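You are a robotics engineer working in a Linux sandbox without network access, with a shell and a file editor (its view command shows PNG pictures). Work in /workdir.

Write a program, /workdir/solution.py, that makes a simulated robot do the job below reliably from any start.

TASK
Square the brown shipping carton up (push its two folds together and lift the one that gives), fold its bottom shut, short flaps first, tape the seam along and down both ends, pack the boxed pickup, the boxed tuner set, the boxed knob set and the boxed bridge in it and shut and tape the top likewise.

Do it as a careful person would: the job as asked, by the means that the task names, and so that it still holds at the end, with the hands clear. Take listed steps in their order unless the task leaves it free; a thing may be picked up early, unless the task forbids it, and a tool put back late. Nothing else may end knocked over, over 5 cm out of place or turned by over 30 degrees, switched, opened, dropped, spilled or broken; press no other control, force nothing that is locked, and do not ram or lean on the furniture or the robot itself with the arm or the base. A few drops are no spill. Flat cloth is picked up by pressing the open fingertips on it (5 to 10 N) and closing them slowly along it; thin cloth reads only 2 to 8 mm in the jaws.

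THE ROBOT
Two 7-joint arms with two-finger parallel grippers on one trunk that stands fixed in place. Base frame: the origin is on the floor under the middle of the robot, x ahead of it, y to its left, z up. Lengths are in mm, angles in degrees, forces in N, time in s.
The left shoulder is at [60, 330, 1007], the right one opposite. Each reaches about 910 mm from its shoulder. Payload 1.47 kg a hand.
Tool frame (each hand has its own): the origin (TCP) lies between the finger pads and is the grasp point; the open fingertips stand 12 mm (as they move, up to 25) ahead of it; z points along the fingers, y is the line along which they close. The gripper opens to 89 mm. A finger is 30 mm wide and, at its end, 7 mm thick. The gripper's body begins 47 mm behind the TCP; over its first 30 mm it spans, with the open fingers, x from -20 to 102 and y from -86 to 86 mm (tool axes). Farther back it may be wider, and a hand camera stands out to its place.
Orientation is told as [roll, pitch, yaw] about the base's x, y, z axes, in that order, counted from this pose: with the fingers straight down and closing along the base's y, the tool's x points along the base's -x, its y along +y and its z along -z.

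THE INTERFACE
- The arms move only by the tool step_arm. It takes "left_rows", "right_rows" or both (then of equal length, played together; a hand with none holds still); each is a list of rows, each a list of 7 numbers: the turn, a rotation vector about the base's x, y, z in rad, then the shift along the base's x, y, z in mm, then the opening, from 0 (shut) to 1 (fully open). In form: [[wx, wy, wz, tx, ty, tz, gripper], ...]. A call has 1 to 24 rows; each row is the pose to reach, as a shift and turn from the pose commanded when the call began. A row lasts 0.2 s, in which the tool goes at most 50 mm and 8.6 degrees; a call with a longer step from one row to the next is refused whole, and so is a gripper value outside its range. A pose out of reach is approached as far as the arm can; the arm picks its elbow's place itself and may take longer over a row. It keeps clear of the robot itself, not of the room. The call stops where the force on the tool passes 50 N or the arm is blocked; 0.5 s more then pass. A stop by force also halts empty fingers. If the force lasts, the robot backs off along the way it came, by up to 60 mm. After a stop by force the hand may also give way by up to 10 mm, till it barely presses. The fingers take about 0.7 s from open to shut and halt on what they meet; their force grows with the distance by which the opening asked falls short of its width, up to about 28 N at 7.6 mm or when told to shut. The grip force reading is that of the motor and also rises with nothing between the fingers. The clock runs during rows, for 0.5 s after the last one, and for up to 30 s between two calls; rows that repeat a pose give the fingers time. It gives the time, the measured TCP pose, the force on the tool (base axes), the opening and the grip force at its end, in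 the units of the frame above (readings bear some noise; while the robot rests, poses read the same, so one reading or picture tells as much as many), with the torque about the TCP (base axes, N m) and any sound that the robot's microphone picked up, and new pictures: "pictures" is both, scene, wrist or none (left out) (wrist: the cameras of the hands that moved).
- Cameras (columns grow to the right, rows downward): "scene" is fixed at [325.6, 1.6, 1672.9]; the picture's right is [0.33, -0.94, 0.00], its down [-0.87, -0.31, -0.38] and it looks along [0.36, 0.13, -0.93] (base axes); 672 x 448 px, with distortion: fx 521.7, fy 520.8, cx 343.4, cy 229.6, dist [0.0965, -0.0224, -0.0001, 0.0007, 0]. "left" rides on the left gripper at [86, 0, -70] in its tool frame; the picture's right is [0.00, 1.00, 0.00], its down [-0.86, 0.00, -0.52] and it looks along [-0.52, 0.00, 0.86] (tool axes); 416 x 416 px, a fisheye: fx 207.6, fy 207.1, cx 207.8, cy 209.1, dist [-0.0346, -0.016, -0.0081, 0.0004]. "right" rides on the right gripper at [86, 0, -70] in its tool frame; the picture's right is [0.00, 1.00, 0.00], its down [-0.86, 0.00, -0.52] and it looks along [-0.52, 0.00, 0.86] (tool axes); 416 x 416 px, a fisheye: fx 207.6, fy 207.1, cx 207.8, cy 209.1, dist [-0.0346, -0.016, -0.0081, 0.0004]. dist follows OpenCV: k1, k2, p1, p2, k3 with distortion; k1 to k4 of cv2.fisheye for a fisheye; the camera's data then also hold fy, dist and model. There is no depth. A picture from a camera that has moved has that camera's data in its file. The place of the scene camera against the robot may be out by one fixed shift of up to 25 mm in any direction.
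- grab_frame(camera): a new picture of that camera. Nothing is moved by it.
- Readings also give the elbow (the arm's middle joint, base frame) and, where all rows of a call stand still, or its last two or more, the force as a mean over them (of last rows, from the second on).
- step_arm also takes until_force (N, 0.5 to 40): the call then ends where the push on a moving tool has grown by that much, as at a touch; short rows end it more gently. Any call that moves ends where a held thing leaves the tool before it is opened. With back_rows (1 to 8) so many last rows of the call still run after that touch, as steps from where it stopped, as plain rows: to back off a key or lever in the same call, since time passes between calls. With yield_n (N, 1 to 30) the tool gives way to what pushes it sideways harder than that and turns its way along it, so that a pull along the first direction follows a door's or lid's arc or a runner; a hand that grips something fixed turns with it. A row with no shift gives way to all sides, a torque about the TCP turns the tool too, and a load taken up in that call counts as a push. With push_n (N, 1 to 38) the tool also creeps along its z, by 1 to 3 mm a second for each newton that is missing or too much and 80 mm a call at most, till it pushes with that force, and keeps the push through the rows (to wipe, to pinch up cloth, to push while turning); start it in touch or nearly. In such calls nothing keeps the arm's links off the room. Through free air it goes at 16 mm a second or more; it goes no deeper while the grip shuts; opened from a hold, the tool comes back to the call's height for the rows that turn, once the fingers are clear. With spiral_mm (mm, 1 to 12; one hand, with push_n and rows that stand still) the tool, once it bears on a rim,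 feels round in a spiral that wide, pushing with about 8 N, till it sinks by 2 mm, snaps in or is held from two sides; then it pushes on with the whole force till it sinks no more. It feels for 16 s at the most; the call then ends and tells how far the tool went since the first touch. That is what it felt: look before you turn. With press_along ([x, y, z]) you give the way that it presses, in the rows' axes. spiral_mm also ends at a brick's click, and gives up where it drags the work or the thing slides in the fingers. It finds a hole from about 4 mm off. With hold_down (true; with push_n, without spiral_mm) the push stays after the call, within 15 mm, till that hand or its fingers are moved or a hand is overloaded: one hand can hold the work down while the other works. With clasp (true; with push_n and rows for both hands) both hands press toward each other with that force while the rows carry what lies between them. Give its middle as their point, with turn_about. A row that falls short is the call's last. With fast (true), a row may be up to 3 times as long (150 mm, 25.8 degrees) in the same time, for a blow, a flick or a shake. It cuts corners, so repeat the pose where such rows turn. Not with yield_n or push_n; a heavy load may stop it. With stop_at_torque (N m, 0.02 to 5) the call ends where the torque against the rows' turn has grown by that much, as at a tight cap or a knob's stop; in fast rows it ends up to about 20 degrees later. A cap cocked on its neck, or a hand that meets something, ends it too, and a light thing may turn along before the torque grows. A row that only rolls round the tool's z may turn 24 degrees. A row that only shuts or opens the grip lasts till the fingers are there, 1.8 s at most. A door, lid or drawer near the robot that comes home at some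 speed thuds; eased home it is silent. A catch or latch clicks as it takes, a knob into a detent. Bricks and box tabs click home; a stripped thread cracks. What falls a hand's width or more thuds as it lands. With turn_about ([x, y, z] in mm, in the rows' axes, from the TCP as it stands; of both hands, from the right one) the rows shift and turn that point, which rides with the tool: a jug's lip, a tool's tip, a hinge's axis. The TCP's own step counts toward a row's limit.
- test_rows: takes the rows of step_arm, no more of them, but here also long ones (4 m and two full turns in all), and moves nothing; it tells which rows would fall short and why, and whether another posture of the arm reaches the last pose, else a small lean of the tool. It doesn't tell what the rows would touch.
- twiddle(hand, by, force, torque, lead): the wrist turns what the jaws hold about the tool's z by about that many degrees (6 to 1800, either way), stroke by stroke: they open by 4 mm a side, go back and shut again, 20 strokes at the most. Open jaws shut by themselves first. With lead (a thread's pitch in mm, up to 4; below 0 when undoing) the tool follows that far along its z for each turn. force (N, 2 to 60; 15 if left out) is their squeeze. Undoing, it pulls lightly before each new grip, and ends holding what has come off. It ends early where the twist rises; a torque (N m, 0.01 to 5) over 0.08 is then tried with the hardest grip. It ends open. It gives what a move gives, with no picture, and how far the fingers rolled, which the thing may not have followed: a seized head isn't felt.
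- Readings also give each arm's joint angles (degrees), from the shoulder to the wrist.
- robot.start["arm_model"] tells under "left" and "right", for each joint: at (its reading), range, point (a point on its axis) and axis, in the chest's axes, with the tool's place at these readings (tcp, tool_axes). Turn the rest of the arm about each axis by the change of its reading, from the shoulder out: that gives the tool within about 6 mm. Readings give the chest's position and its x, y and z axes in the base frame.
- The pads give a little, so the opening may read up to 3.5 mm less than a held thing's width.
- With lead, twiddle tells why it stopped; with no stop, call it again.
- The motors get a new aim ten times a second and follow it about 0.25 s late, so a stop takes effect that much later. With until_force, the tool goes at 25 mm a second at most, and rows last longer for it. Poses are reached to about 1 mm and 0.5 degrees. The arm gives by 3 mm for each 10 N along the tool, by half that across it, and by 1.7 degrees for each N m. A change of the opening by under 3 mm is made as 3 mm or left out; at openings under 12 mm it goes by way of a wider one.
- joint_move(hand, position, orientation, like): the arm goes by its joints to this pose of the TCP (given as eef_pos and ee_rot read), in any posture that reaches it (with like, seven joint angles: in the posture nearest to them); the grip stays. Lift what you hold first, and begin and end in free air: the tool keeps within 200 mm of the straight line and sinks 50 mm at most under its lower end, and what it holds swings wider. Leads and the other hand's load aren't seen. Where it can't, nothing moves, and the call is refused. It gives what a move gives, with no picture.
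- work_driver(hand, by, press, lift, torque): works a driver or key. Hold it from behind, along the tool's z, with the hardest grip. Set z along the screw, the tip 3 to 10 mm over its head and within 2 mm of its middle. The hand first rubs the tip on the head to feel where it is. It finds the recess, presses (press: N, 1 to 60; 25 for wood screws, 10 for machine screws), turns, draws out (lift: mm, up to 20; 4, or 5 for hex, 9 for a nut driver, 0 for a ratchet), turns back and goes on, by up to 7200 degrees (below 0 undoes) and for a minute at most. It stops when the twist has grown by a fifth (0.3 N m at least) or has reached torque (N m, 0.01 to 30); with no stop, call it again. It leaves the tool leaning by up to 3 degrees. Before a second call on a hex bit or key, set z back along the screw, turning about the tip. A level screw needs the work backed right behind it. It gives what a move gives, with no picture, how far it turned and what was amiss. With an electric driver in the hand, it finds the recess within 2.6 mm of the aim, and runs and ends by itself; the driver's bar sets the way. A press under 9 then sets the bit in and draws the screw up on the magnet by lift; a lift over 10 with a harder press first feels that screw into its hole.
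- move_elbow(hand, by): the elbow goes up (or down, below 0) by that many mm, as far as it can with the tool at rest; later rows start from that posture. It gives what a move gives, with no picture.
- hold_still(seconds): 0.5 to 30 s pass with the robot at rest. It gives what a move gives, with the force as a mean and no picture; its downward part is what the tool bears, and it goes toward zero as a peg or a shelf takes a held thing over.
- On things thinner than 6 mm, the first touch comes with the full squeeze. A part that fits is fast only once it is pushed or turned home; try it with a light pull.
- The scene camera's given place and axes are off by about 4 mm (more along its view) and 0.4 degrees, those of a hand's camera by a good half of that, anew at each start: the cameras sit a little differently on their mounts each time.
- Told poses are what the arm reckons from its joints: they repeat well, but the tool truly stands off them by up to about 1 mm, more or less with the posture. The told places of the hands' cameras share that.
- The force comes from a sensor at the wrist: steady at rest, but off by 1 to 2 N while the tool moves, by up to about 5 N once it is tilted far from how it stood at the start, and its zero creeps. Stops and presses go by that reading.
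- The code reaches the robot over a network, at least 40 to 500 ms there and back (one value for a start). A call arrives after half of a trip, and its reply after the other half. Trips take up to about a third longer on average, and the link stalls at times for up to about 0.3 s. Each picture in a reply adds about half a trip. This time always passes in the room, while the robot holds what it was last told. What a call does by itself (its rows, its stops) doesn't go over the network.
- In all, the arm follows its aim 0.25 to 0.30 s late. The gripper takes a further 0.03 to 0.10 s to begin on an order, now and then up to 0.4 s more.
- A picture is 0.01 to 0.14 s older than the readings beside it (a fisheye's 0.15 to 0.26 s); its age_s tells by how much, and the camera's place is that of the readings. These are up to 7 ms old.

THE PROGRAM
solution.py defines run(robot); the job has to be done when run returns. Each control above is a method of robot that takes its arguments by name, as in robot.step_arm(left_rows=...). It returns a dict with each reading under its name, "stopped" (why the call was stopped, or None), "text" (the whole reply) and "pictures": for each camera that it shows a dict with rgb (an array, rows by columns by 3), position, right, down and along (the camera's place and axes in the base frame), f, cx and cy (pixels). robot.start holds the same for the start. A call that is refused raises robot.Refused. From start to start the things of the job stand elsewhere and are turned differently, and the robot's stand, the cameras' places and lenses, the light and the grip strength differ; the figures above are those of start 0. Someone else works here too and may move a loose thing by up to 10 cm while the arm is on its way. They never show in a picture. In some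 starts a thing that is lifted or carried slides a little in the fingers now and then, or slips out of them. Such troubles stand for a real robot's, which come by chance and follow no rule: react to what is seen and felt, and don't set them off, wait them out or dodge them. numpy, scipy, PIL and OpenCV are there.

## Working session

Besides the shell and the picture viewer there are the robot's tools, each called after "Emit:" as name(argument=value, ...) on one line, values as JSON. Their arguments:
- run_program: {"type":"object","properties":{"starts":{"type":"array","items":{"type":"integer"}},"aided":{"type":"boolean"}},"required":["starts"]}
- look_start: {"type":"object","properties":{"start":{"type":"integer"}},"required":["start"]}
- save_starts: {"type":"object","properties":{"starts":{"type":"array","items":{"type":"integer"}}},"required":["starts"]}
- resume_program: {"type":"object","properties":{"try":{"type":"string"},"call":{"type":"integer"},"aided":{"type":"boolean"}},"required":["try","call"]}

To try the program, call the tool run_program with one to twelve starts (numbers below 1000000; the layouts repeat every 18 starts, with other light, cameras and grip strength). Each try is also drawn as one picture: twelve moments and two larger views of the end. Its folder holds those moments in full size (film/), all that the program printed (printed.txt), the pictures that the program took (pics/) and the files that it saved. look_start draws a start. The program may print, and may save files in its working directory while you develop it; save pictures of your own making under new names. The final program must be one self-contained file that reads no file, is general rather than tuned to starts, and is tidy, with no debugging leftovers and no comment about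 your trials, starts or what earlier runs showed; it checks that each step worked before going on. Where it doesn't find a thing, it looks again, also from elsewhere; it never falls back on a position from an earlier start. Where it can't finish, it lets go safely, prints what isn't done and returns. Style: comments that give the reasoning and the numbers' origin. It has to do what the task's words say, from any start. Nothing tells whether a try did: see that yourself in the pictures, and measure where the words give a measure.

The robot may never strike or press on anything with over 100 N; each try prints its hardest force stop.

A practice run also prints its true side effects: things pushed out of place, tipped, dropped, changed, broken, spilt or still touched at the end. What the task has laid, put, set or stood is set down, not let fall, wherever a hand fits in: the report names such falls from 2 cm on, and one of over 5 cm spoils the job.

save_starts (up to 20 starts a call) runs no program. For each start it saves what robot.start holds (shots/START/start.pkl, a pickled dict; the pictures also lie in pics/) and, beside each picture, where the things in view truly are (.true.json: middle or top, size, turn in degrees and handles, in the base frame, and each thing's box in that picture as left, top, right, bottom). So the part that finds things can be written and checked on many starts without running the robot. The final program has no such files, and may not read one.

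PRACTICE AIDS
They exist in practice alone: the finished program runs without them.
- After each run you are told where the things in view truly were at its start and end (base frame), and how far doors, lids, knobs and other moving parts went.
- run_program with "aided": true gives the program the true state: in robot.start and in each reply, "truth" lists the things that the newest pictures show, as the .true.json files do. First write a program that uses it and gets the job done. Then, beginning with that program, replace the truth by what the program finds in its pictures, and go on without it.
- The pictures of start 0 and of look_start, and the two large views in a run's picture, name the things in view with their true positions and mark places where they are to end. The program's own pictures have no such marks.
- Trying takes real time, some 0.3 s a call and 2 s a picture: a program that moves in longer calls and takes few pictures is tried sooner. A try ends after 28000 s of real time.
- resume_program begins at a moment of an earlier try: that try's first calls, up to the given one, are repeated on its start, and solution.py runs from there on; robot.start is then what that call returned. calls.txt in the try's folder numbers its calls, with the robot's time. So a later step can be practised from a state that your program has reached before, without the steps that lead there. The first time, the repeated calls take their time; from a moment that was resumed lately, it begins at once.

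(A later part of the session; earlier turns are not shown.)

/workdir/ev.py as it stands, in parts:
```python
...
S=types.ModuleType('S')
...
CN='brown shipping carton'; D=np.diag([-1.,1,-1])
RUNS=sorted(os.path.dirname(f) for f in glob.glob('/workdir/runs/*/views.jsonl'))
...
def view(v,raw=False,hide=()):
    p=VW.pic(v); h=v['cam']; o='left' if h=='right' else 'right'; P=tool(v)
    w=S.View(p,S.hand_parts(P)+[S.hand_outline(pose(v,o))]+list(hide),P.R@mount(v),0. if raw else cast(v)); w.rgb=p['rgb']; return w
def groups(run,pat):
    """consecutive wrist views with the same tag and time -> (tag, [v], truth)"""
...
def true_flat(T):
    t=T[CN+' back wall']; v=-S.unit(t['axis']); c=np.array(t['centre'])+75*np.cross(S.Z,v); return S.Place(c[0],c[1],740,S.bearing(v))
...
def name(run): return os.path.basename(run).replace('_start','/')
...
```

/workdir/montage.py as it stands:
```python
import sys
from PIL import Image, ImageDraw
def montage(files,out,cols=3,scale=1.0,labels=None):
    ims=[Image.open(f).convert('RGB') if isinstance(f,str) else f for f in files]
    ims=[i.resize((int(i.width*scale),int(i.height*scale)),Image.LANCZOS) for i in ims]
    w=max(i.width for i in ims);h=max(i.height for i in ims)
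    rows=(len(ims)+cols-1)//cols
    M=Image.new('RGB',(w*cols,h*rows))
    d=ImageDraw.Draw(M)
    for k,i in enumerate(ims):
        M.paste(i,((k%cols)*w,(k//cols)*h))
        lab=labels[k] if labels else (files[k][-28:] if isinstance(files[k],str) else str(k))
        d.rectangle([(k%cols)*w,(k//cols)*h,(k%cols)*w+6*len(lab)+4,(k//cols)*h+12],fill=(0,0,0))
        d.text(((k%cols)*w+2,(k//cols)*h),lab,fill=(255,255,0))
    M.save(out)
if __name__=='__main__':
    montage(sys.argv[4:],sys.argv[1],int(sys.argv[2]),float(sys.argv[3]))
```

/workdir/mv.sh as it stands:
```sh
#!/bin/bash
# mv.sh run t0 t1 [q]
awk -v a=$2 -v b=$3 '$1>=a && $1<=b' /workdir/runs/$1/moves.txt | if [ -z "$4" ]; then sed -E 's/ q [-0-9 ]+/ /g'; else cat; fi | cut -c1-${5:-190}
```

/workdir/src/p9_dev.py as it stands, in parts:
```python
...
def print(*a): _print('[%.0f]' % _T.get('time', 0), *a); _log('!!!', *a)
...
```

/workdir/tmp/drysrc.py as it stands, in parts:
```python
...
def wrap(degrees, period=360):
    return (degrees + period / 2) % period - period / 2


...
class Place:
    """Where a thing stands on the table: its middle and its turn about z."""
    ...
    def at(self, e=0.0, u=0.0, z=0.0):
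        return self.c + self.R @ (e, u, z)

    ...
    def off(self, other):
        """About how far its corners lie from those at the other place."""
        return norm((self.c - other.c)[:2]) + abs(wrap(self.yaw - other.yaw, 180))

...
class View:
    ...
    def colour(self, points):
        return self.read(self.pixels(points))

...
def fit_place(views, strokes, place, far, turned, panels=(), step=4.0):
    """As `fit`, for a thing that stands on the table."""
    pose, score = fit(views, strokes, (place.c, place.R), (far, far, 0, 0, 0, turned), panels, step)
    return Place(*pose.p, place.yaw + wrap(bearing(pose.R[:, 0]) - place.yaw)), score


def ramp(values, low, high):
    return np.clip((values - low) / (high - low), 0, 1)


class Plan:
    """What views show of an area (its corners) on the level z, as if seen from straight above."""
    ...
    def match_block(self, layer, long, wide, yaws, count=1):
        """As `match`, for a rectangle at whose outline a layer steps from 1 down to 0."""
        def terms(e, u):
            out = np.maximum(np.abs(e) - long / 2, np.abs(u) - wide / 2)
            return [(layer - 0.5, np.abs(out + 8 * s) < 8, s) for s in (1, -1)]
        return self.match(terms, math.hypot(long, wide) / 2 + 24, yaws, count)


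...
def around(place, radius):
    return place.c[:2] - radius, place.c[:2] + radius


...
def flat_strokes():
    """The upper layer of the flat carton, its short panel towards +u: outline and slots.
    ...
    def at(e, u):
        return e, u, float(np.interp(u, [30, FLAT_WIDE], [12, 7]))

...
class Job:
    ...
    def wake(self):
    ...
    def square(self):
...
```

Emit:
run_program(starts=[4,9,2], aided=true)

```text
start 4: the program ran to its end; ended at 107 s after 62 calls; force stops 0; side effects: none; picture: runs/045_start4/film.png
truly, at the start (base frame, mm): brown shipping carton middle [569.0, 23.0, 742.0], turned 98.0 degrees; boxed pickup middle [758.0, 165.0, 758.0], turned -164.0 degrees; brown shipping carton inside top [613.0, 30.0, 818.0], turned 98.0 degrees; boxed tuner set middle [781.0, -78.0, 757.0], turned -122.0 degrees; boxed knob set middle [564.0, -168.0, 755.0], turned 90.0 degrees; boxed bridge middle [670.0, -233.0, 754.0], turned -12.0 degrees; brown shipping carton back top flap middle [460.0, 159.0, 751.0], turned to 0.0 degrees (shut 90.0, open 0.0); red tape gun middle [585.0, -388.0, 769.0], turned -4.0 degrees; brown shipping carton back wall middle [548.0, 172.0, 751.0], turned to 178.0 degrees (shut 90.0, open 0.0); brown shipping carton left top flap middle [489.0, -19.0, 748.0], turned to 0.0 degrees (shut 90.0, open 0.0); brown shipping carton front top flap middle [481.0, 11.0, 742.0], turned to 0.0 degrees (shut 90.0, open 0.0); brown shipping carton back bottom flap middle [636.0, 184.0, 751.0], turned to 0.0 degrees (shut 90.0, open 0.0); brown shipping carton left wall middle [573.0, -6.0, 748.0], turned to 2.0 degrees (shut 90.0, open 0.0); brown shipping carton left bottom flap middle [657.0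, 6.0, 748.0], turned to 0.0 degrees (shut 90.0, open 0.0); wound copper coil middle [655.0, 350.0, 746.0], turned -90.0 degrees; brown shipping carton front bottom flap middle [657.0, 36.0, 742.0], turned to 0.0 degrees (shut 90.0, open 0.0)
truly, at the end (base frame, mm): brown shipping carton middle [493.0, -36.0, 866.0], turned -6.0 degrees; boxed pickup middle [758.0, 165.0, 758.0], turned -164.0 degrees; brown shipping carton inside top [501.0, 40.0, 911.0], turned -6.0 degrees; boxed tuner set middle [781.0, -78.0, 757.0], turned -122.0 degrees; boxed knob set middle [564.0, -168.0, 755.0], turned 90.0 degrees; boxed bridge middle [670.0, -233.0, 754.0], turned -12.0 degrees; brown shipping carton back bottom flap middle [509.0, 117.0, 955.0], turned to 0.0 degrees (shut 90.0, open 0.0); brown shipping carton front bottom flap middle [493.0, -36.0, 955.0], turned to 0.1 degrees (shut 90.0, open 0.0); brown shipping carton left bottom flap middle [395.0, 51.0, 951.0], turned to 0.0 degrees (shut 90.0, open 0.0); brown shipping carton right bottom flap middle [607.0, 29.0, 951.0], turned to 0.0 degrees (shut 90.0, open 0.0); brown shipping carton back wall middle [509.0, 117.0, 866.0], turned to 90.4 degrees (shut 90.0, open 0.0); brown shipping carton left wall middle [395.0, 51.0, 866.0], turned to 89.6 degrees (shut 90.0, open 0.0); brown shipping carton right wall middle [607.0, 30.0, 866.0], turned to 89.6 degrees (shut 90.0, open 0.0); brown shipping carton back top flap middle [509.0, 117.0, 778.0], turned to -0.0 degrees (shut 90.0, open 0.0); brown shipping carton front top flap middle [493.0, -35.0, 778.0], turned to 0.9 degrees (shut 90.0, open 0.0); brown shipping carton left top flap middle [395.0, 51.0, 782.0], turned to 0.3 degrees (shut 90.0, open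 0.0)
truly, parts that move: brown shipping carton back top flap turns from 90 (shut) to 0 (open) degrees: 0 at the start, 0 to 0 on the way, -0 at the end; brown shipping carton back wall turns from 90 (shut) to 0 (open) degrees: 178 at the start, 45 to 178 on the way, 90.4 at the end; brown shipping carton left top flap turns from 90 (shut) to 0 (open) degrees: 0 at the start, 0 to 0.3 on the way, 0.3 at the end; brown shipping carton front top flap turns from 90 (shut) to 0 (open) degrees: 0 at the start, 0 to 0.9 on the way, 0.9 at the end; brown shipping carton back bottom flap turns from 90 (shut) to 0 (open) degrees: 0 at the start, 0 to 0 on the way, 0 at the end; brown shipping carton left wall turns from 90 (shut) to 0 (open) degrees: 2 at the start, 2 to 135 on the way, 89.6 at the end; brown shipping carton left bottom flap turns from 90 (shut) to 0 (open) degrees: 0 at the start, 0 to 0 on the way, 0 at the end; brown shipping carton front bottom flap turns from 90 (shut) to 0 (open) degrees: 0 at the start, 0 to 0.1 on the way, 0.1 at the end

start 9: the program ran to its end; ended at 67 s after 34 calls; force stops 0; side effects: none; picture: runs/045_start9/film.png
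truly, at the start (base frame, mm): boxed pickup middle [624.0, 225.0, 758.0], turned -115.0 degrees; brown shipping carton inside top [450.0, 33.0, 818.0], turned -104.0 degrees; boxed tuner set middle [712.0, 43.0, 757.0], turned -86.0 degrees; boxed knob set middle [693.0, -93.0, 755.0], turned 67.0 degrees; boxed bridge middle [708.0, -205.0, 754.0], turned -69.0 degrees; brown shipping carton back wall middle [458.0, -123.0, 751.0], turned to 178.0 degrees (shut 90.0, open 0.0); brown shipping carton back bottom flap middle [371.0, -102.0, 751.0], turned to 0.0 degrees (shut 90.0, open 0.0); brown shipping carton back top flap middle [544.0, -144.0, 751.0], turned to 0.0 degrees (shut 90.0, open 0.0); brown shipping carton left bottom flap middle [417.0, 72.0, 748.0], turned to 0.0 degrees (shut 90.0, open 0.0); red tape gun middle [505.0, -347.0, 769.0], turned 0.0 degrees; brown shipping carton front bottom flap middle [407.0, 44.0, 742.0], turned to 0.0 degrees (shut 90.0, open 0.0); brown shipping carton left wall middle [500.0, 52.0, 748.0], turned to 2.0 degrees (shut 90.0, open 0.0); brown shipping carton front top flap middle [579.0, 2.0, 742.0], turned to 0.0 degrees (shut 90.0, open 0.0); brown shipping carton left top flap middle [583.0, 32.0, 748.0], turned to 0.0 degrees (shut 90.0, open 0.0); wound copper coil middle [605.0, 400.0, 746.0], turned -90.0 degrees; flat ceramic magnet middle [655.0, 400.0, 743.0], turned -90.0 degrees
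truly, at the end (base frame, mm): brown shipping carton middle [499.0, 116.0, 866.0], turned 176.0 degrees; boxed pickup middle [624.0, 225.0, 758.0], turned -115.0 degrees; brown shipping carton inside top [493.0, 40.0, 911.0], turned 176.0 degrees; boxed tuner set middle [712.0, 43.0, 757.0], turned -86.0 degrees; boxed knob set middle [693.0, -93.0, 755.0], turned 67.0 degrees; boxed bridge middle [708.0, -205.0, 754.0], turned -69.0 degrees; brown shipping carton back bottom flap middle [484.0, -37.0, 955.0], turned to 0.0 degrees (shut 90.0, open 0.0); brown shipping carton front bottom flap middle [499.0, 116.0, 955.0], turned to 0.0 degrees (shut 90.0, open 0.0); brown shipping carton right bottom flap middle [385.0, 48.0, 951.0], turned to 0.0 degrees (shut 90.0, open 0.0); brown shipping carton left bottom flap middle [598.0, 32.0, 951.0], turned to 0.0 degrees (shut 90.0, open 0.0); brown shipping carton back wall middle [484.0, -37.0, 866.0], turned to 91.4 degrees (shut 90.0, open 0.0); brown shipping carton right wall middle [385.0, 48.0, 866.0], turned to 88.6 degrees (shut 90.0, open 0.0); brown shipping carton left wall middle [598.0, 32.0, 866.0], turned to 88.6 degrees (shut 90.0, open 0.0); brown shipping carton back top flap middle [484.0, -37.0, 778.0], turned to 0.0 degrees (shut 90.0, open 0.0); brown shipping carton front top flap middle [499.0, 116.0, 778.0], turned to 1.0 degrees (shut 90.0, open 0.0); brown shipping carton right top flap middle [385.0, 48.0, 782.0], turned to 0.1 degrees (shut 90.0, open 0.0)
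truly, parts that move: brown shipping carton back wall turns from 90 (shut) to 0 (open) degrees: 178 at the start, 45 to 178 on the way, 91.4 at the end; brown shipping carton back bottom flap turns from 90 (shut) to 0 (open) degrees: 0 at the start, 0 to 0 on the way, 0 at the end; brown shipping carton back top flap turns from 90 (shut) to 0 (open) degrees: 0 at the start, 0 to 0 on the way, 0 at the end; brown shipping carton left bottom flap turns from 90 (shut) to 0 (open) degrees: 0 at the start, 0 to 0 on the way, 0 at the end; brown shipping carton front bottom flap turns from 90 (shut) to 0 (open) degrees: 0 at the start, 0 to 0 on the way, 0 at the end; brown shipping carton left wall turns from 90 (shut) to 0 (open) degrees: 2 at the start, 2 to 135 on the way, 88.6 at the end; brown shipping carton front top flap turns from 90 (shut) to 0 (open) degrees: 0 at the start, 0 to 1.1 on the way, 1 at the end; brown shipping carton left top flap turns from 90 (shut) to 0 (open) degrees: 0 at the start, 0 to 0 on the way, 0 at the end

start 2: the program ran to its end; ended at 132 s after 68 calls; force stops 0; side effects: none; picture: runs/045_start2/film.png
truly, at the start (base frame, mm): brown shipping carton middle [476.0, -118.0, 742.0], turned -82.0 degrees; boxed pickup middle [536.0, 107.0, 758.0], turned -160.0 degrees; brown shipping carton inside top [432.0, -124.0, 818.0], turned -82.0 degrees; boxed tuner set middle [686.0, 133.0, 757.0], turned -130.0 degrees; boxed knob set middle [726.0, -194.0, 755.0], turned 38.0 degrees; boxed bridge middle [756.0, -336.0, 754.0], turned -128.0 degrees; brown shipping carton back bottom flap middle [409.0, -279.0, 751.0], turned to 0.0 degrees (shut 90.0, open 0.0); brown shipping carton back wall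 middle [497.0, -266.0, 751.0], turned to 178.0 degrees (shut 90.0, open 0.0); red tape gun middle [528.0, -424.0, 769.0], turned -8.0 degrees; wound copper coil middle [605.0, 300.0, 746.0], turned -90.0 degrees; flat ceramic magnet middle [655.0, 300.0, 743.0], turned -90.0 degrees; brown shipping carton back top flap middle [585.0, -254.0, 751.0], turned to 0.0 degrees (shut 90.0, open 0.0); brown shipping carton left top flap middle [556.0, -76.0, 748.0], turned to 0.0 degrees (shut 90.0, open 0.0); brown shipping carton front bottom flap middle [388.0, -130.0, 742.0], turned to 0.0 degrees (shut 90.0, open 0.0); brown shipping carton left wall middle [472.0, -88.0, 748.0], turned to 2.0 degrees (shut 90.0, open 0.0); brown shipping carton left bottom flap middle [388.0, -100.0, 748.0], turned to 0.0 degrees (shut 90.0, open 0.0)
truly, at the end (base frame, mm): brown shipping carton middle [531.0, 7.0, 866.0], turned 180.0 degrees; boxed pickup middle [536.0, 107.0, 758.0], turned -160.0 degrees; brown shipping carton inside top [531.0, -70.0, 911.0], turned 180.0 degrees; boxed tuner set middle [686.0, 133.0, 757.0], turned -130.0 degrees; boxed knob set middle [726.0, -194.0, 755.0], turned 38.0 degrees; boxed bridge middle [756.0, -336.0, 754.0], turned -128.0 degrees; brown shipping carton back bottom flap middle [530.0, -146.0, 955.0], turned to 0.0 degrees (shut 90.0, open 0.0); brown shipping carton front bottom flap middle [531.0, 7.0, 955.0], turned to 0.0 degrees (shut 90.0, open 0.0); brown shipping carton right bottom flap middle [424.0, -69.0, 951.0], turned to 0.0 degrees (shut 90.0, open 0.0); brown shipping carton left bottom flap middle [637.0, -70.0, 951.0], turned to 0.0 degrees (shut 90.0, open 0.0); brown shipping carton back wall middle [530.0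, -146.0, 866.0], turned to 90.1 degrees (shut 90.0, open 0.0); brown shipping carton right wall middle [424.0, -70.0, 866.0], turned to 89.9 degrees (shut 90.0, open 0.0); brown shipping carton left wall middle [637.0, -70.0, 866.0], turned to 89.9 degrees (shut 90.0, open 0.0); brown shipping carton back top flap middle [530.0, -147.0, 778.0], turned to -0.1 degrees (shut 90.0, open 0.0); brown shipping carton front top flap middle [531.0, 7.0, 778.0], turned to 0.2 degrees (shut 90.0, open 0.0); brown shipping carton right top flap middle [424.0, -69.0, 782.0], turned to 0.0 degrees (shut 90.0, open 0.0)
truly, parts that move: brown shipping carton back bottom flap turns from 90 (shut) to 0 (open) degrees: 0 at the start, 0 to 0 on the way, 0 at the end; brown shipping carton back wall turns from 90 (shut) to 0 (open) degrees: 178 at the start, 45 to 178 on the way, 90.1 at the end; brown shipping carton back top flap turns from 90 (shut) to 0 (open) degrees: 0 at the start, -0.1 to 0 on the way, -0.1 at the end; brown shipping carton left top flap turns from 90 (shut) to 0 (open) degrees: 0 at the start, 0 to 0 on the way, 0 at the end; brown shipping carton front bottom flap turns from 90 (shut) to 0 (open) degrees: 0 at the start, 0 to 0 on the way, 0 at the end; brown shipping carton left wall turns from 90 (shut) to 0 (open) degrees: 2 at the start, 2 to 135 on the way, 89.9 at the end; brown shipping carton left bottom flap turns from 90 (shut) to 0 (open) degrees: 0 at the start, 0 to 0 on the way, 0 at the end; brown shipping carton front top flap turns from 90 (shut) to 0 (open) degrees: 0 at the start, 0 to 0.2 on the way, 0.2 at the end
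[50] Trying to square the carton up: the carton is no longer where it was.
[69] Trying to square the carton up: the carton is no longer where it was.
```

```bash
cd /workdir && ./mv.sh 045_start4 78 100 | cut -c1-150; echo; ./mv.sh 045_start9 36 60 | cut -c1-150; echo; grep "flat\|!!!" runs/045_start2/dev.txt | cut -c1-170; ./mv.sh 045_start2 10 110 | cut -c1-150 | grep -v "travel\|rise"
```

```text
78.1 square_up:1192 |l 472 58 888 F -0.7 6.0 -3.1 w62/0 |r 483 -118 955 F 0.9 -5.8 1.8 w62/0 
80.2 square_up:1196 |l 469 116 816 F -0.3 0.6 -1.0 w62/0 |r 479 -71 968 F 0.9 -0.9 1.4 w62/0 
81.9 square_up:1198 |l 468 134 768 F -0.4 0.3 -0.8 w62/0 |r 479 -60 970 F -0.5 -0.7 4.2 w62/1 
84.3 square_up:1202 |l 468 134 768 F 0.1 0.4 -1.0 w62/0 |r 479 -68 948 F 0.1 -0.2 -0.4 w62/0 
85.8 square_up:1203 |l 468 134 768 F -0.1 0.7 -1.0 w62/0 |r 479 -68 933 F 0.4 -0.4 -0.5 w62/0 
88.1 square_up:1206 |l 466 159 783 F 0.0 0.2 -0.4 w62/0 
92.6 square_up:1210 |l 475 149 853 F 0.1 0.2 -0.2 w62/0 |r 487 -69 853 F 0.3 -0.6 -0.5 w62/0 
94.3 quarter_turn:1131 |l 477 137 853 F -0.7 8.2 1.2 w62/1 |r 488 -67 853 F -0.1 -7.0 0.7 w62/0 
99.2 quarter_turn:1135 |l 508 142 886 F 1.2 6.4 -0.6 w62/1 |r 488 -62 880 F -0.9 -5.8 -0.4 w62/1 

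36.7 square_up:1192 |l 516 123 956 F 0.2 5.6 1.8 w62/0 |r 475 -49 888 F -0.6 -5.3 -2.9 w62/0 
38.8 square_up:1196 |l 505 77 969 F -0.6 0.9 1.4 w62/1 |r 461 -105 816 F -0.3 -0.3 -0.9 w62/0 
40.5 square_up:1198 |l 502 67 970 F 0.2 0.4 2.4 w62/0 |r 458 -123 768 F -0.4 -0.3 -0.5 w62/0 
43.7 square_up:1202 |l 503 72 948 F -0.1 0.2 -0.1 w62/0 |r 457 -123 768 F -0.4 -0.1 0.1 w62/0 
45.1 square_up:1203 |l 503 73 932 F -0.2 0.1 -0.2 w62/0 |r 457 -123 768 F -0.4 -0.1 0.0 w62/0 
47.4 square_up:1206 |r 452 -147 783 F -0.2 -0.1 -0.3 w62/0 
50.9 square_up:1210 |l 500 76 857 F -0.1 0.1 -0.2 w62/0 |r 453 -139 850 F -0.4 -0.6 0.4 w62/0 
52.8 quarter_turn:1131 |l 501 74 857 F 2.0 7.2 -0.2 w62/0 |r 456 -127 850 F -2.4 -8.2 1.7 w63/2 
57.6 quarter_turn:1135 |l 510 141 881 F 1.0 8.9 -1.1 w63/2 |r 489 -63 881 F -2.3 -8.6 0.7 w63/1 
59.1 quarter_turn:1137 |l 510 141 869 F 0.7 9.1 4.6 w63/3 |r 489 -62 869 F -3.3 -9.8 7.2 w64/4 

14 wake.survey.spot flat  (486, -193) turned 8 [0.48, 0.34, 0.28] err -0.4 -0.8 -0.0 t0.5
26 _ach.square.approach.spot flat  (485, -190) turned 8 [0.39, 0.38, 0.31] err -0.9 +1.4 -0.1 t0.4
39 _ach.square.survey.spot flat  (449, -169) turned 4 [0.48, 0.34, 0.26] err -0.7 -0.0 +0.2 t0.5
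50 _ach.square.approach.spot flat  (395, -169) turned -182 [0.39, 0.37, 0.37] err -54.9 +4.0 +173.9 t0.4
!!! Trying to square the carton up: the carton is no longer where it was.
56 _ach.survey.spot flat  (449, -169) turned 4 [0.47, 0.34, 0.26] err -0.5 +0.5 +0.2 t0.5
69 _ach.square.approach.spot flat  (388, -172) turned -178 [0.39, 0.39, 0.38] err -62.1 +1.0 +177.6 t0.4
!!! Trying to square the carton up: the carton is no longer where it was.
75 _ach.survey.spot flat  (449, -167) turned 4 [0.48, 0.35, 0.26] err -0.6 +2.5 -0.1 t0.6
88 _ach.square.approach.spot flat  (448, -168) turned 4 [0.4, 0.39, 0.38] err -1.3 +1.7 +0.3 t0.4
12.6 wake:1693 |l 520 200 1059 F 0.0 0.1 -0.1 w89/0 |r 520 -200 1061 F 0.1 -0.1 -0.1 w89/0 
24.8 square:1771 |l 471 -84 881 F 0.1 0.4 0.0 w62/0 |r 501 -302 882 F 0.0 -0.3 0.2 w62/0 
25.8 approach:1735 |l 470 -84 806 F -0.1 0.0 0.1 w62/0 |r 501 -302 806 F 0.0 -0.1 0.1 w62/0 
27.3 square:1774 |l 470 -81 783 F 0.0 -0.1 -0.1 w62/0 |r 500 -300 783 F 0.2 -0.3 0.0 w62/0 
28.5 slide_flat:1084 |l 470 -82 771 F -1.6 2.6 5.3 w63/1 |r 501 -300 774 F -2.2 -0.7 9.8 w63/3 
29.3 slide_flat:1086 |r 501 -300 774 F -2.2 -1.6 9.0 w63/3 
30.1 slide_flat:1086 |r 501 -300 774 F -2.1 -1.6 9.0 w63/3 
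31.0 slide_flat:1086 |r 502 -300 774 F -1.6 -1.5 7.0 w63/2 
33.2 slide_flat:1088 |l 432 -55 770 F 2.2 -1.2 3.5 w63/1 |r 445 -275 774 F 1.9 -1.4 4.8 w63/2 
34.6 slide_flat:1089 |l 431 -54 821 F 0.1 0.2 -0.3 w62/0 |r 442 -274 822 F 0.2 -0.3 -0.3 w62/0 
48.6 square:1771 |l 434 33 881 F 0.2 0.0 0.3 w62/0 |r 464 -372 882 F 0.2 0.1 0.1 w62/0 
49.7 approach:1735 |l 434 33 806 F 0.4 -0.6 0.0 w62/0 |r 464 -373 807 F 0.5 -0.3 -0.1 w62/0 
51.8 let_go:1670 |l 433 33 831 F 0.1 -0.4 -0.5 w62/0 |r 464 -372 832 F 0.4 -0.3 -0.5 w62/0 
66.8 square:1771 |l 435 34 881 F 0.1 0.2 -0.3 w62/0 |r 465 -371 882 F 0.2 -0.2 0.0 w62/0 
68.6 approach:1735 |l 435 34 806 F 0.1 0.0 -0.3 w62/0 |r 464 -371 808 F -0.1 -0.3 -0.1 w62/0 
71.4 let_go:1670 |l 434 34 831 F 0.1 -0.1 -0.4 w62/0 |r 465 -371 832 F 0.1 -0.1 0.0 w62/0 
86.4 square:1771 |l 435 37 881 F 0.3 0.3 -0.4 w62/0 |r 462 -369 881 F 0.1 -0.3 -0.5 w62/0 
88.2 approach:1735 |l 436 36 806 F 0.2 0.0 -0.1 w62/0 |r 463 -370 807 F 0.2 -0.1 -0.2 w62/0 
89.6 square:1774 |l 433 35 783 F 0.4 -0.4 -0.7 w62/0 |r 463 -371 783 F 0.2 -0.1 -0.1 w62/0 
91.0 square_up:1171 |l 433 36 763 F 0.1 0.1 -0.5 w62/0 |r 463 -370 764 F 0.2 -0.3 -0.4 w62/0 
92.8 square_up:1177 |l 435 27 763 F -5.5 27.9 10.6 w63/4 |r 463 -362 765 F 1.9 -30.4 0.1 w62/0 
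93.6 square_up:1177 |l 436 27 763 F -6.5 33.2 12.7 w64/4 |r 463 -362 765 F 2.2 -34.7 0.3 w62/0 
96.8 square_up:1182 |l 435 28 784 F -3.2 31.5 1.3 w63/2 |r 463 -356 794 F 1.8 -30.7 3.8 w62/0 
98.2 square_up:1185 |l 436 26 797 F -2.3 24.9 2.1 w63/2 |r 463 -355 804 F 1.7 -23.2 3.6 w62/0 
100.4 square_up:1192 |l 435 27 860 F -0.2 2.2 -0.7 w62/0 |r 460 -316 845 F 0.5 -2.2 -1.2 w62/0 stopped in row 6 (left hand): the held thing left the t
103.2 square_up:1192 |l 436 9 956 F -1.3 9.5 3.0 w63/1 |r 449 -167 888 F 1.6 -8.9 -4.8 w62/0 
105.2 square_up:1196 |l 438 -37 968 F -0.4 1.3 1.0 w62/0 |r 453 -224 816 F 0.5 -0.6 -0.9 w62/0 
107.6 square_up:1198 |l 439 -49 970 F -0.6 1.3 3.1 w62/1 |r 454 -242 769 F 0.0 -0.3 -0.9 w62/0 
110.0 square_up:1202 |l 438 -41 948 F -0.8 2.6 -1.5 w62/0 |r 454 -242 769 F 0.3 -0.3 -0.9 w62/0 
```

```bash
cd /workdir && ls runs/045_start2/pics | head -40; sed -n 1,80p ev.py; grep -h "approach.spot flat" runs/04[145]_*/dev.txt | cut -c1-150
```

```text
000_left.json
000_left.png
000_right.json
000_right.png
000_scene.json
000_scene.png
006_left.json
006_left.png
007_right.json
007_right.png
009_left.json
009_left.png
010_right.json
010_right.png
014_left.json
014_left.png
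015_right.json
015_right.png
027_left.json
027_left.png
028_right.json
028_right.png
032_left.json
032_left.png
033_right.json
033_right.png
038_left.json
038_left.png
039_right.json
039_right.png
043_left.json
043_left.png
044_right.json
044_right.png
049_left.json
049_left.png
050_right.json
050_right.png
054_left.json
054_left.png
"""dev harness for the eyes"""
import sys, glob, re, time, types, pickle, os, numpy as np, cv2
from scipy.spatial.transform import Rotation as Rot
import views as VW
from PIL import Image
from montage import montage
S=types.ModuleType('S')
exec(compile(''.join(open(f).read() for f in ['src/p0_head.py','src/p1a_fit.py']+[f for f in ['src/p1b_find.py'] if os.path.exists(f)]),'S','exec'),S.__dict__)
CN='brown shipping carton'; D=np.diag([-1.,1,-1])
RUNS=sorted(os.path.dirname(f) for f in glob.glob('/workdir/runs/*/views.jsonl'))
_c={}
def views(run):
    if run not in _c: _c[run]=VW.views(run)
    return _c[run]
def pose(v,h):
    n=v['now']; return S.Pose(np.array(n[h+'_eef_pos']),Rot.from_euler('xyz',n[h+'_ee_rot'],degrees=True).as_matrix()@D,n[h+'_grip_width']/89)
MOUNT={}; CAST={}
def tool(v):
    """tool pose from the told camera"""
    p=VW.pic(v); a=np.radians(31.2); MR=np.array([(0,1,0),(-np.cos(a),0,-np.sin(a)),(-np.sin(a),0,np.cos(a))]).T
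    R=np.column_stack([p[k] for k in ('right','down','along')])@MR.T
    return S.Pose(p['position']-R@(86,0,-70),R,v['now'][v['cam']+'_grip_width']/89)
def mount(v):
    k=v['run'],v['cam']
    if k not in MOUNT:
        v0=[x for x in views('/workdir/runs/'+v['run']) if x['cam']==v['cam'] and x['tag']=='flat'][0]; P=tool(v0)
        f,sc=S.fit([S.View(VW.pic(v0))],S.hand_strokes(),P,(9,9,9,0,0,0),step=1.5); MOUNT[k]=(P.p-f.p)@P.R
    return MOUNT[k]
def cast(v):
    k=v['run'],v['cam']
    if k not in CAST:
        v0=[x for x in views('/workdir/runs/'+v['run']) if x['cam']==v['cam'] and x['tag']=='flat'][0]
        CAST[k]=S.mat_colour(view(v0,raw=True)) if hasattr(S,'mat_colour') else 0.
    return CAST[k]
def view(v,raw=False,hide=()):
    p=VW.pic(v); h=v['cam']; o='left' if h=='right' else 'right'; P=tool(v)
    w=S.View(p,S.hand_parts(P)+[S.hand_outline(pose(v,o))]+list(hide),P.R@mount(v),0. if raw else cast(v)); w.rgb=p['rgb']; return w
def groups(run,pat):
    """consecutive wrist views with the same tag and time -> (tag, [v], truth)"""
    G=[]; T={}
    for v in views(run):
        T={**T,**v['T']}
        if v['cam']=='scene': continue
        if G and G[-1][0]==v['tag'] and G[-1][1][0]['now']['time']==v['now']['time'] and G[-1][1][-1]['cam']!=v['cam']: G[-1][1].append(v); G[-1][2]=T
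        else: G.append([v['tag'],[v],T])
    return [g for g in G if re.fullmatch(pat,g[0])]
def draw(w,*sets,scale=2,mask=False):
    im=w.rgb.copy()
    if mask: im[w.hidden]=im[w.hidden]//2+np.uint8((60,0,60))
    im=cv2.resize(im,None,fx=scale,fy=scale,interpolation=cv2.INTER_CUBIC)
    for st,col in zip(sets,((0,255,0),(0,255,255),(255,0,255))):
        for p in ((w.pixels(st.reshape(-1,3))+.5)*scale-.5): cv2.circle(im,(int(round(p[0])),int(round(p[1]))),1,col,-1)
    return Image.fromarray(im)
def true_flat(T):
    t=T[CN+' back wall']; v=-S.unit(t['axis']); c=np.array(t['centre'])+75*np.cross(S.Z,v); return S.Place(c[0],c[1],740,S.bearing(v))
def true_gun(T):
    t=T['red tape gun']; return S.Place(*(np.array(t['centre'])+S.turn(S.Z,t['yaw'])@(-42,-17,0))[:2],769,t['yaw'])
def true_box(T,n): t=T['boxed '+n]; return S.Place(*t['centre'],t['yaw'])
def true_carton(T):
    r=T[CN]; yaw=S.wrap(r['yaw'],180); P=S.Place(0,0,0,yaw); ins=np.array(T[CN+' inside']['top']); rc=np.array(r['centre'])
    W=[np.array(T[CN+' '+n+' wall']['centre']) for n in ('left','right','back') if CN+' '+n+' wall' in T]
    c=rc+76.5*np.sign((ins-rc)@P.u)*P.u
    b=T.get(CN+' back wall')
    if b and 150<np.linalg.norm(np.array(b['centre'])-rc)<156: c=(rc+b['centre'])/2
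    return S.Place(c[0],c[1],866 if rc[2]>830 else S.UPRIGHT,yaw)
def err(a,b,period=360):
    d=(a.c-b.c)@b.R; return np.array([d[0],d[1],S.wrap(a.yaw-b.yaw,period)])
def name(run): return os.path.basename(run).replace('_start','/')
def show(c):
    c=np.nan_to_num(c,nan=-2); b,wa,gr=c.transpose(2,0,1); G=b+2*gr/3; Rr=b-gr/3+wa/2; B=b-gr/3-wa/2
    return Image.fromarray(np.uint8(np.clip(np.exp(np.dstack([Rr,G,B]))*110-10,0,255)))
def patch(w,p,z,half=(50,70),px=0.8):
    U,E=np.meshgrid(np.arange(half[0],-half[0],-px),np.arange(half[1],-half[1],-px))
    return w.colour(p.c+np.dstack([E,U,0*E+z])@p.R.T)
def true_seat(v,T):
    t=T['red tape gun']; p,R=tool(v)[:2]
    C=R.T@(np.array(t['centre'])-p); H=R.T@(np.array(t['handles'][0])-p)
    d=np.degrees(np.arctan2((C-H)[2],(C-H)[0])); Rg=S.turn(S.Y,-d); return S.Pose(C-Rg@(42,C[1],0),Rg),d
def true_flaps(T,place):
    end='bottom' if place.c[2]>830 else 'top'; F={}
28 _ach.square.approach.spot flat  (615, 47) turned 0 [0.45, 0.44, 0.3] err +0.2 +1.8 +0.2 t0.6
57 _ach.square.approach.spot flat  (553, 38) turned 1 [0.48, 0.47, 0.4] err -0.4 +2.1 +0.2 t0.4
23 _ach.square.approach.spot flat  (502, -61) turned -24 [0.46, 0.46, 0.34] err -0.4 +2.4 -0.0 t0.5
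46 _ach.square.approach.spot flat  (478, -28) turned -19 [0.51, 0.49, 0.45] err -1.8 +2.8 +0.1 t0.4
23 _ach.square.approach.spot flat  (560, -103) turned 8 [0.46, 0.46, 0.32] err -1.5 +3.4 +0.4 t0.5
42 _ach.square.approach.spot flat  (480, -80) turned 3 [0.45, 0.45, 0.4] err -0.6 +3.3 -0.1 t0.5
23 _ach.square.approach.spot flat  (564, -43) turned -6 [0.47, 0.46, 0.32] err +0.1 -0.4 +0.2 t0.5
45 _ach.square.approach.spot flat  (519, -54) turned -12 [0.57, 0.56, 0.46] err +0.5 -1.2 -0.1 t0.5
23 _ach.square.approach.spot flat  (558, 95) turned -172 [0.42, 0.42, 0.28] err +0.8 +2.4 +0.4 t0.5
43 _ach.square.approach.spot flat  (487, 53) turned -176 [0.48, 0.47, 0.32] err +0.5 +2.4 +0.3 t0.6
64 _ach.square.approach.spot flat  (491, 59) turned 179 [0.46, 0.41, 0.39] err -0.1 -0.3 +0.2 t0.5
23 _ach.square.approach.spot flat  (476, -48) turned -14 [0.5, 0.49, 0.38] err +0.3 +1.7 -0.4 t0.4
28 _ach.square.approach.spot flat  (615, 47) turned 0 [0.44, 0.44, 0.31] err +0.2 +1.8 +0.3 t0.5
55 _ach.square.approach.spot flat  (548, 37) turned 0 [0.45, 0.44, 0.37] err +0.4 +0.7 +0.2 t0.4
24 _ach.square.approach.spot flat  (561, -103) turned 8 [0.45, 0.45, 0.32] err -1.0 +2.8 +0.4 t0.5
47 _ach.square.approach.spot flat  (489, -80) turned 4 [0.44, 0.43, 0.43] err -1.9 +4.5 +0.5 t0.5
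24 _ach.square.approach.spot flat  (564, -42) turned -6 [0.44, 0.44, 0.32] err +0.0 +0.1 -0.1 t0.5
46 _ach.square.approach.spot flat  (524, -54) turned -11 [0.57, 0.56, 0.47] err +0.2 -1.2 -0.6 t0.5
23 _ach.square.approach.spot flat  (559, 95) turned -172 [0.42, 0.42, 0.29] err +0.3 +2.6 +0.2 t0.5
46 _ach.square.approach.spot flat  (486, 52) turned -176 [0.47, 0.47, 0.34] err +0.2 +2.2 +0.6 t0.5
66 _ach.square.approach.spot flat  (471, 60) turned -177 [0.5, 0.24, 0.23] err +0.6 -2.1 +0.5 t0.5
22 _ach.square.approach.spot flat  (475, -50) turned -14 [0.54, 0.54, 0.43] err -0.0 +0.2 -0.2 t0.5
26 _ach.square.approach.spot flat  (485, -190) turned 8 [0.39, 0.38, 0.31] err -0.9 +1.4 -0.1 t0.4
50 _ach.square.approach.spot flat  (395, -169) turned -182 [0.39, 0.37, 0.37] err -54.9 +4.0 +173.9 t0.4
69 _ach.square.approach.spot flat  (388, -172) turned -178 [0.39, 0.39, 0.38] err -62.1 +1.0 +177.6 t0.4
88 _ach.square.approach.spot flat  (448, -168) turned 4 [0.4, 0.39, 0.38] err -1.3 +1.7 +0.3 t0.4
23 _ach.square.approach.spot flat  (558, 95) turned -172 [0.41, 0.41, 0.29] err +0.8 +2.2 +0.3 t0.5
44 _ach.square.approach.spot flat  (485, 51) turned -176 [0.48, 0.47, 0.32] err +0.5 +2.7 +0.7 t0.4
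62 _ach.square.approach.spot flat  (472, 59) turned -177 [0.47, 0.24, 0.23] err +0.1 -1.9 +0.5 t0.4
22 _ach.square.approach.spot flat  (474, -51) turned -13 [0.46, 0.45, 0.37] err -0.8 -0.9 +0.1 t0.4
```

```bash
cd /workdir && ./py -c "
from PIL import Image
ims=[Image.open('runs/045_start2/pics/'+n+'.png') for n in ('014_left','015_right','032_left','033_right')]
W=Image.new('RGB',(416*4,416))
for i,m in enumerate(ims): W.paste(m,(416*i,0))
W.save('tmp/a.png')"; sed -n 80,120p ev.py; cat views.py
```

```text
    end='bottom' if place.c[2]>830 else 'top'; F={}
    for n in ('left','right','front','back'):
        t=T.get(f'{CN} {n} {end} flap')
        if t:
            d=(np.array(t['pivot'])-place.c)@place.R
            F[('far' if d[0]>0 else 'near') if abs(d[0])>abs(d[1]) else ('left' if d[1]>0 else 'right')]=t['now']
    return {k:F.get(k,np.nan) for k in S.FLAPS}
def true_Box(T,n): return S.Box(n,S.BOXES[n][0],True,true_box(T,n))
class FakeArms:
    def __init__(s,v): s.v=v; s.now={}
    def pose(s,h): return tool(s.v) if h==s.v['cam'] else pose(s.v,h)
def eyes(v):
    e=S.Eyes(None,FakeArms(v)); e.picture=lambda h: VW.pic(v); e.mount[v['cam']]=mount(v); e.cast[v['cam']]=cast(v); return e
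"""views(run) -> list of dicts: tag, cam, pic (camera dict), truth (by name), now"""
import json, glob, os, numpy as np, cam
def views(run):
    if not os.path.isdir(run): run=glob.glob(f'/workdir/runs/{run}*')[0]
    V=[json.loads(l) for l in open(run+'/views.jsonl')]
    P=sorted(glob.glob(run+'/pics/*.png')); P=P[len(P)-len(V):]
    for v,p in zip(V,P):
        assert v['cam'] in p,(v['cam'],p)
        v['path']=p; v['T']={t['name']:t for t in v['truth']}; v['run']=os.path.basename(run)
    return V
def pic(v): return cam.load(v['path'])
```

View /workdir/tmp/a.png

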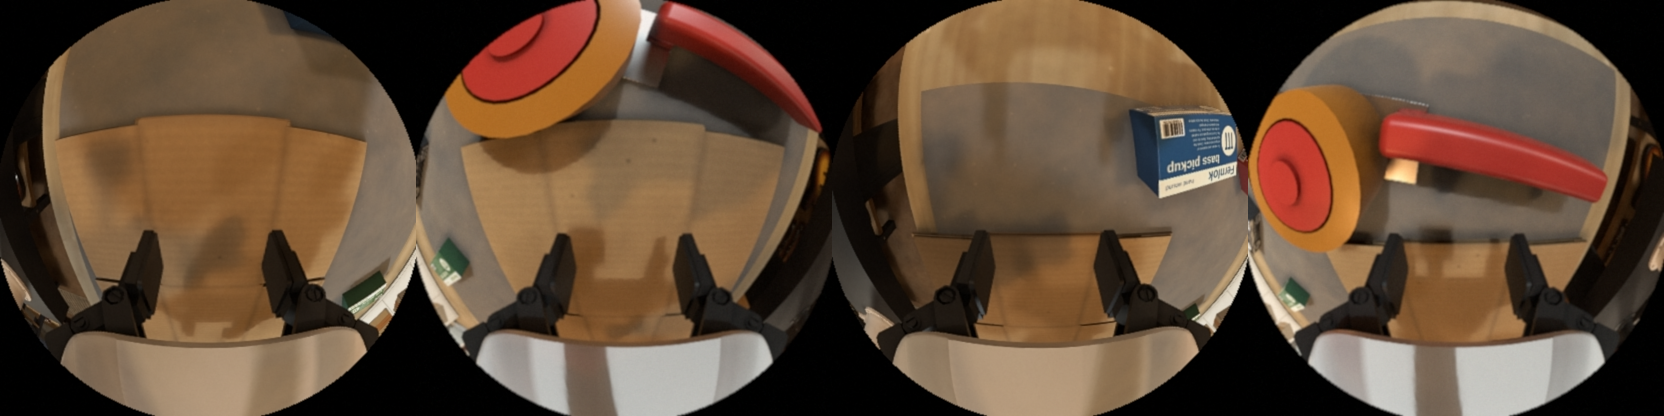

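```bash
cd /workdir && sed -i "s/x\['tag'\]=='flat'\]\[0\]/x['tag'] in ('flat','_ach.wake','wake')][0]/g" ev.py && cat > tmp/t30.py <<'EOF'
from ev import *
import itertools
def warmth(views, place):
    es=np.linspace(-110,110,12); us=np.linspace(-165,165,16)
    def ring(d): return np.array([place.at(s*(S.FLAT_DEEP+d),u,10) for s in (1,-1) for u in us]+[place.at(e,s*(S.FLAT_WIDE+d),10) for s in (1,-1) for e in es])
    step=np.array([S.ramp(v.colour(ring(-9))[:,1],0.12,0.28)-S.ramp(v.colour(ring(9))[:,1],0.12,0.28) for v in views])
    return np.nanmean(step)
for run in RUNS:
    if name(run)<'041': continue
    for tag,vs,T in groups(run,r'.*square.*approach|.*square.survey|wake.survey'):
        if len(vs)<2 or CN+' back wall' not in T or T[CN+' back wall']['now']<170: continue
        t=true_flat(T); V=[view(v) for v in vs]
        area=S.around(t,300)
        plan=S.Plan(V,area,750)
        blocks=plan.match_block(S.ramp(plan.warm,0.12,0.28),252,360,range(-90,90,4),2)
        G=[S.Place(*r.c[:2],740,S.wrap(r.yaw+h)) for r,_ in blocks for h in (0,180)]+[t]
        G+=[S.Place(*t.at(e,u),t.yaw) for e,u in ((30,0),(-30,0),(60,0),(-60,0),(0,30),(0,-30))]
        F=[S.fit_place(V,S.flat_strokes(),g,12,4) for g in G]
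        good=[(s,warmth(V,p)) for p,s in F if p.off(t)<8 and abs(S.wrap(p.yaw-t.yaw))<10]
        flip=[(s,warmth(V,p)) for p,s in F if p.off(t)<8 and abs(S.wrap(p.yaw-t.yaw))>10]
        bad=[(s,warmth(V,p)) for p,s in F if p.off(t)>=12]
        f=lambda L: max(L,key=lambda x:x[0]+0.2*x[1],default=(0,0))
        print(name(run),tag[-14:],'good %.2f %.2f flip %.2f %.2f bad %.2f %.2f'%(*f(good),*f(flip),*f(bad)))
EOF
time ./py tmp/t30.py
```

```text
041/0 wake.survey good 0.53 0.76 flip 0.39 0.78 bad 0.32 0.55
041/0 quare.approach good 0.47 0.84 flip 0.30 0.76 bad 0.39 0.17
041/0 .square.survey good 0.49 0.63 flip 0.38 0.60 bad 0.33 0.38
041/0 quare.approach good 0.47 0.63 flip 0.00 0.00 bad 0.41 0.50
041/1 wake.survey good 0.54 0.77 flip 0.40 0.77 bad 0.36 0.53
041/1 quare.approach good 0.52 0.59 flip 0.38 0.52 bad 0.34 0.27
041/1 .square.survey good 0.52 0.86 flip 0.39 0.87 bad 0.34 0.62
041/1 quare.approach good 0.56 0.47 flip 0.00 0.00 bad 0.39 0.47
041/11 wake.survey good 0.54 0.80 flip 0.40 0.78 bad 0.36 0.66
041/11 quare.approach good 0.47 0.77 flip 0.31 0.69 bad 0.35 0.50
041/11 .square.survey good 0.54 0.62 flip 0.39 0.59 bad 0.37 0.40
041/11 quare.approach good 0.46 0.47 flip 0.00 0.00 bad 0.38 0.23
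041/15 wake.survey good 0.52 0.90 flip 0.39 0.87 bad 0.34 0.60
041/15 quare.approach good 0.44 0.83 flip 0.32 0.73 bad 0.30 0.50
041/15 .square.survey good 0.52 0.93 flip 0.39 0.87 bad 0.34 0.66
041/15 quare.approach good 0.52 0.65 flip 0.41 0.67 bad 0.46 0.62
041/4 wake.survey good 0.44 0.58 flip 0.33 0.58 bad 0.28 0.46
041/4 quare.approach good 0.42 0.63 flip 0.31 0.57 bad 0.30 0.37
041/4 .square.survey good 0.47 0.44 flip 0.35 0.44 bad 0.31 0.33
041/4 quare.approach good 0.47 0.49 flip 0.32 0.47 bad 0.36 0.29
041/4 .square.survey good 0.47 0.46 flip 0.34 0.44 bad 0.32 0.25
041/4 quare.approach good 0.48 0.43 flip 0.00 0.00 bad 0.39 0.33
041/9 wake.survey good 0.51 0.89 flip 0.37 0.87 bad 0.32 0.55
041/9 quare.approach good 0.50 0.71 flip 0.00 0.00 bad 0.40 0.39
044/0 wake.survey good 0.53 0.77 flip 0.39 0.78 bad 0.33 0.55
044/0 quare.approach good 0.47 0.84 flip 0.30 0.76 bad 0.39 0.17
044/0 .square.survey good 0.50 0.56 flip 0.39 0.55 bad 0.35 0.31
044/0 quare.approach good 0.46 0.56 flip 0.37 0.62 bad 0.39 0.51
044/11 wake.survey good 0.55 0.81 flip 0.40 0.78 bad 0.36 0.66
044/11 quare.approach good 0.47 0.77 flip 0.32 0.71 bad 0.36 0.50
044/11 .square.survey good 0.54 0.62 flip 0.39 0.59 bad 0.36 0.43
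044/11 quare.approach good 0.46 0.54 flip 0.00 0.00 bad 0.42 0.31
044/15 wake.survey good 0.52 0.90 flip 0.39 0.87 bad 0.35 0.60
044/15 quare.approach good 0.44 0.83 flip 0.32 0.81 bad 0.31 0.48
044/15 .square.survey good 0.54 0.92 flip 0.39 0.92 bad 0.33 0.62
044/15 quare.approach good 0.50 0.63 flip 0.41 0.65 bad 0.47 0.62
044/4 wake.survey good 0.45 0.57 flip 0.33 0.57 bad 0.31 0.39
044/4 quare.approach good 0.43 0.63 flip 0.31 0.55 bad 0.30 0.37
044/4 .square.survey good 0.47 0.44 flip 0.35 0.45 bad 0.31 0.33
044/4 quare.approach good 0.47 0.48 flip 0.35 0.43 bad 0.36 0.27
044/4 .square.survey good 0.47 0.44 flip 0.35 0.44 bad 0.33 0.24
044/4 quare.approach good 0.50 0.36 flip 0.00 0.00 bad 0.39 0.28
044/9 wake.survey good 0.52 0.90 flip 0.38 0.88 bad 0.31 0.54
044/9 quare.approach good 0.51 0.68 flip 0.00 0.00 bad 0.40 0.48
045/2 wake.survey good 0.49 0.83 flip 0.35 0.80 bad 0.34 0.68
045/2 quare.approach good 0.41 0.69 flip 0.32 0.50 bad 0.31 0.46
045/2 .square.survey good 0.49 0.76 flip 0.35 0.77 bad 0.33 0.56
045/2 quare.approach good 0.40 0.55 flip 0.00 0.00 bad 0.42 0.48
045/2 quare.approach good 0.40 0.59 flip 0.00 0.00 bad 0.41 0.42
045/2 quare.approach good 0.43 0.54 flip 0.00 0.00 bad 0.41 0.60
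045/4 wake.survey good 0.44 0.57 flip 0.32 0.57 bad 0.30 0.38
045/4 quare.approach good 0.42 0.63 flip 0.31 0.56 bad 0.30 0.37
045/4 .square.survey good 0.48 0.45 flip 0.35 0.45 bad 0.31 0.32
045/4 quare.approach good 0.49 0.48 flip 0.35 0.49 bad 0.36 0.30
045/4 .square.survey good 0.48 0.43 flip 0.35 0.43 bad 0.32 0.33
045/4 quare.approach good 0.47 0.28 flip 0.00 0.00 bad 0.39 0.22
045/9 wake.survey good 0.51 0.90 flip 0.38 0.87 bad 0.32 0.55
045/9 quare.approach good 0.47 0.71 flip 0.00 0.00 bad 0.39 0.44
real	0m51.468s
user	0m49.766s
sys	0m0.321s
```

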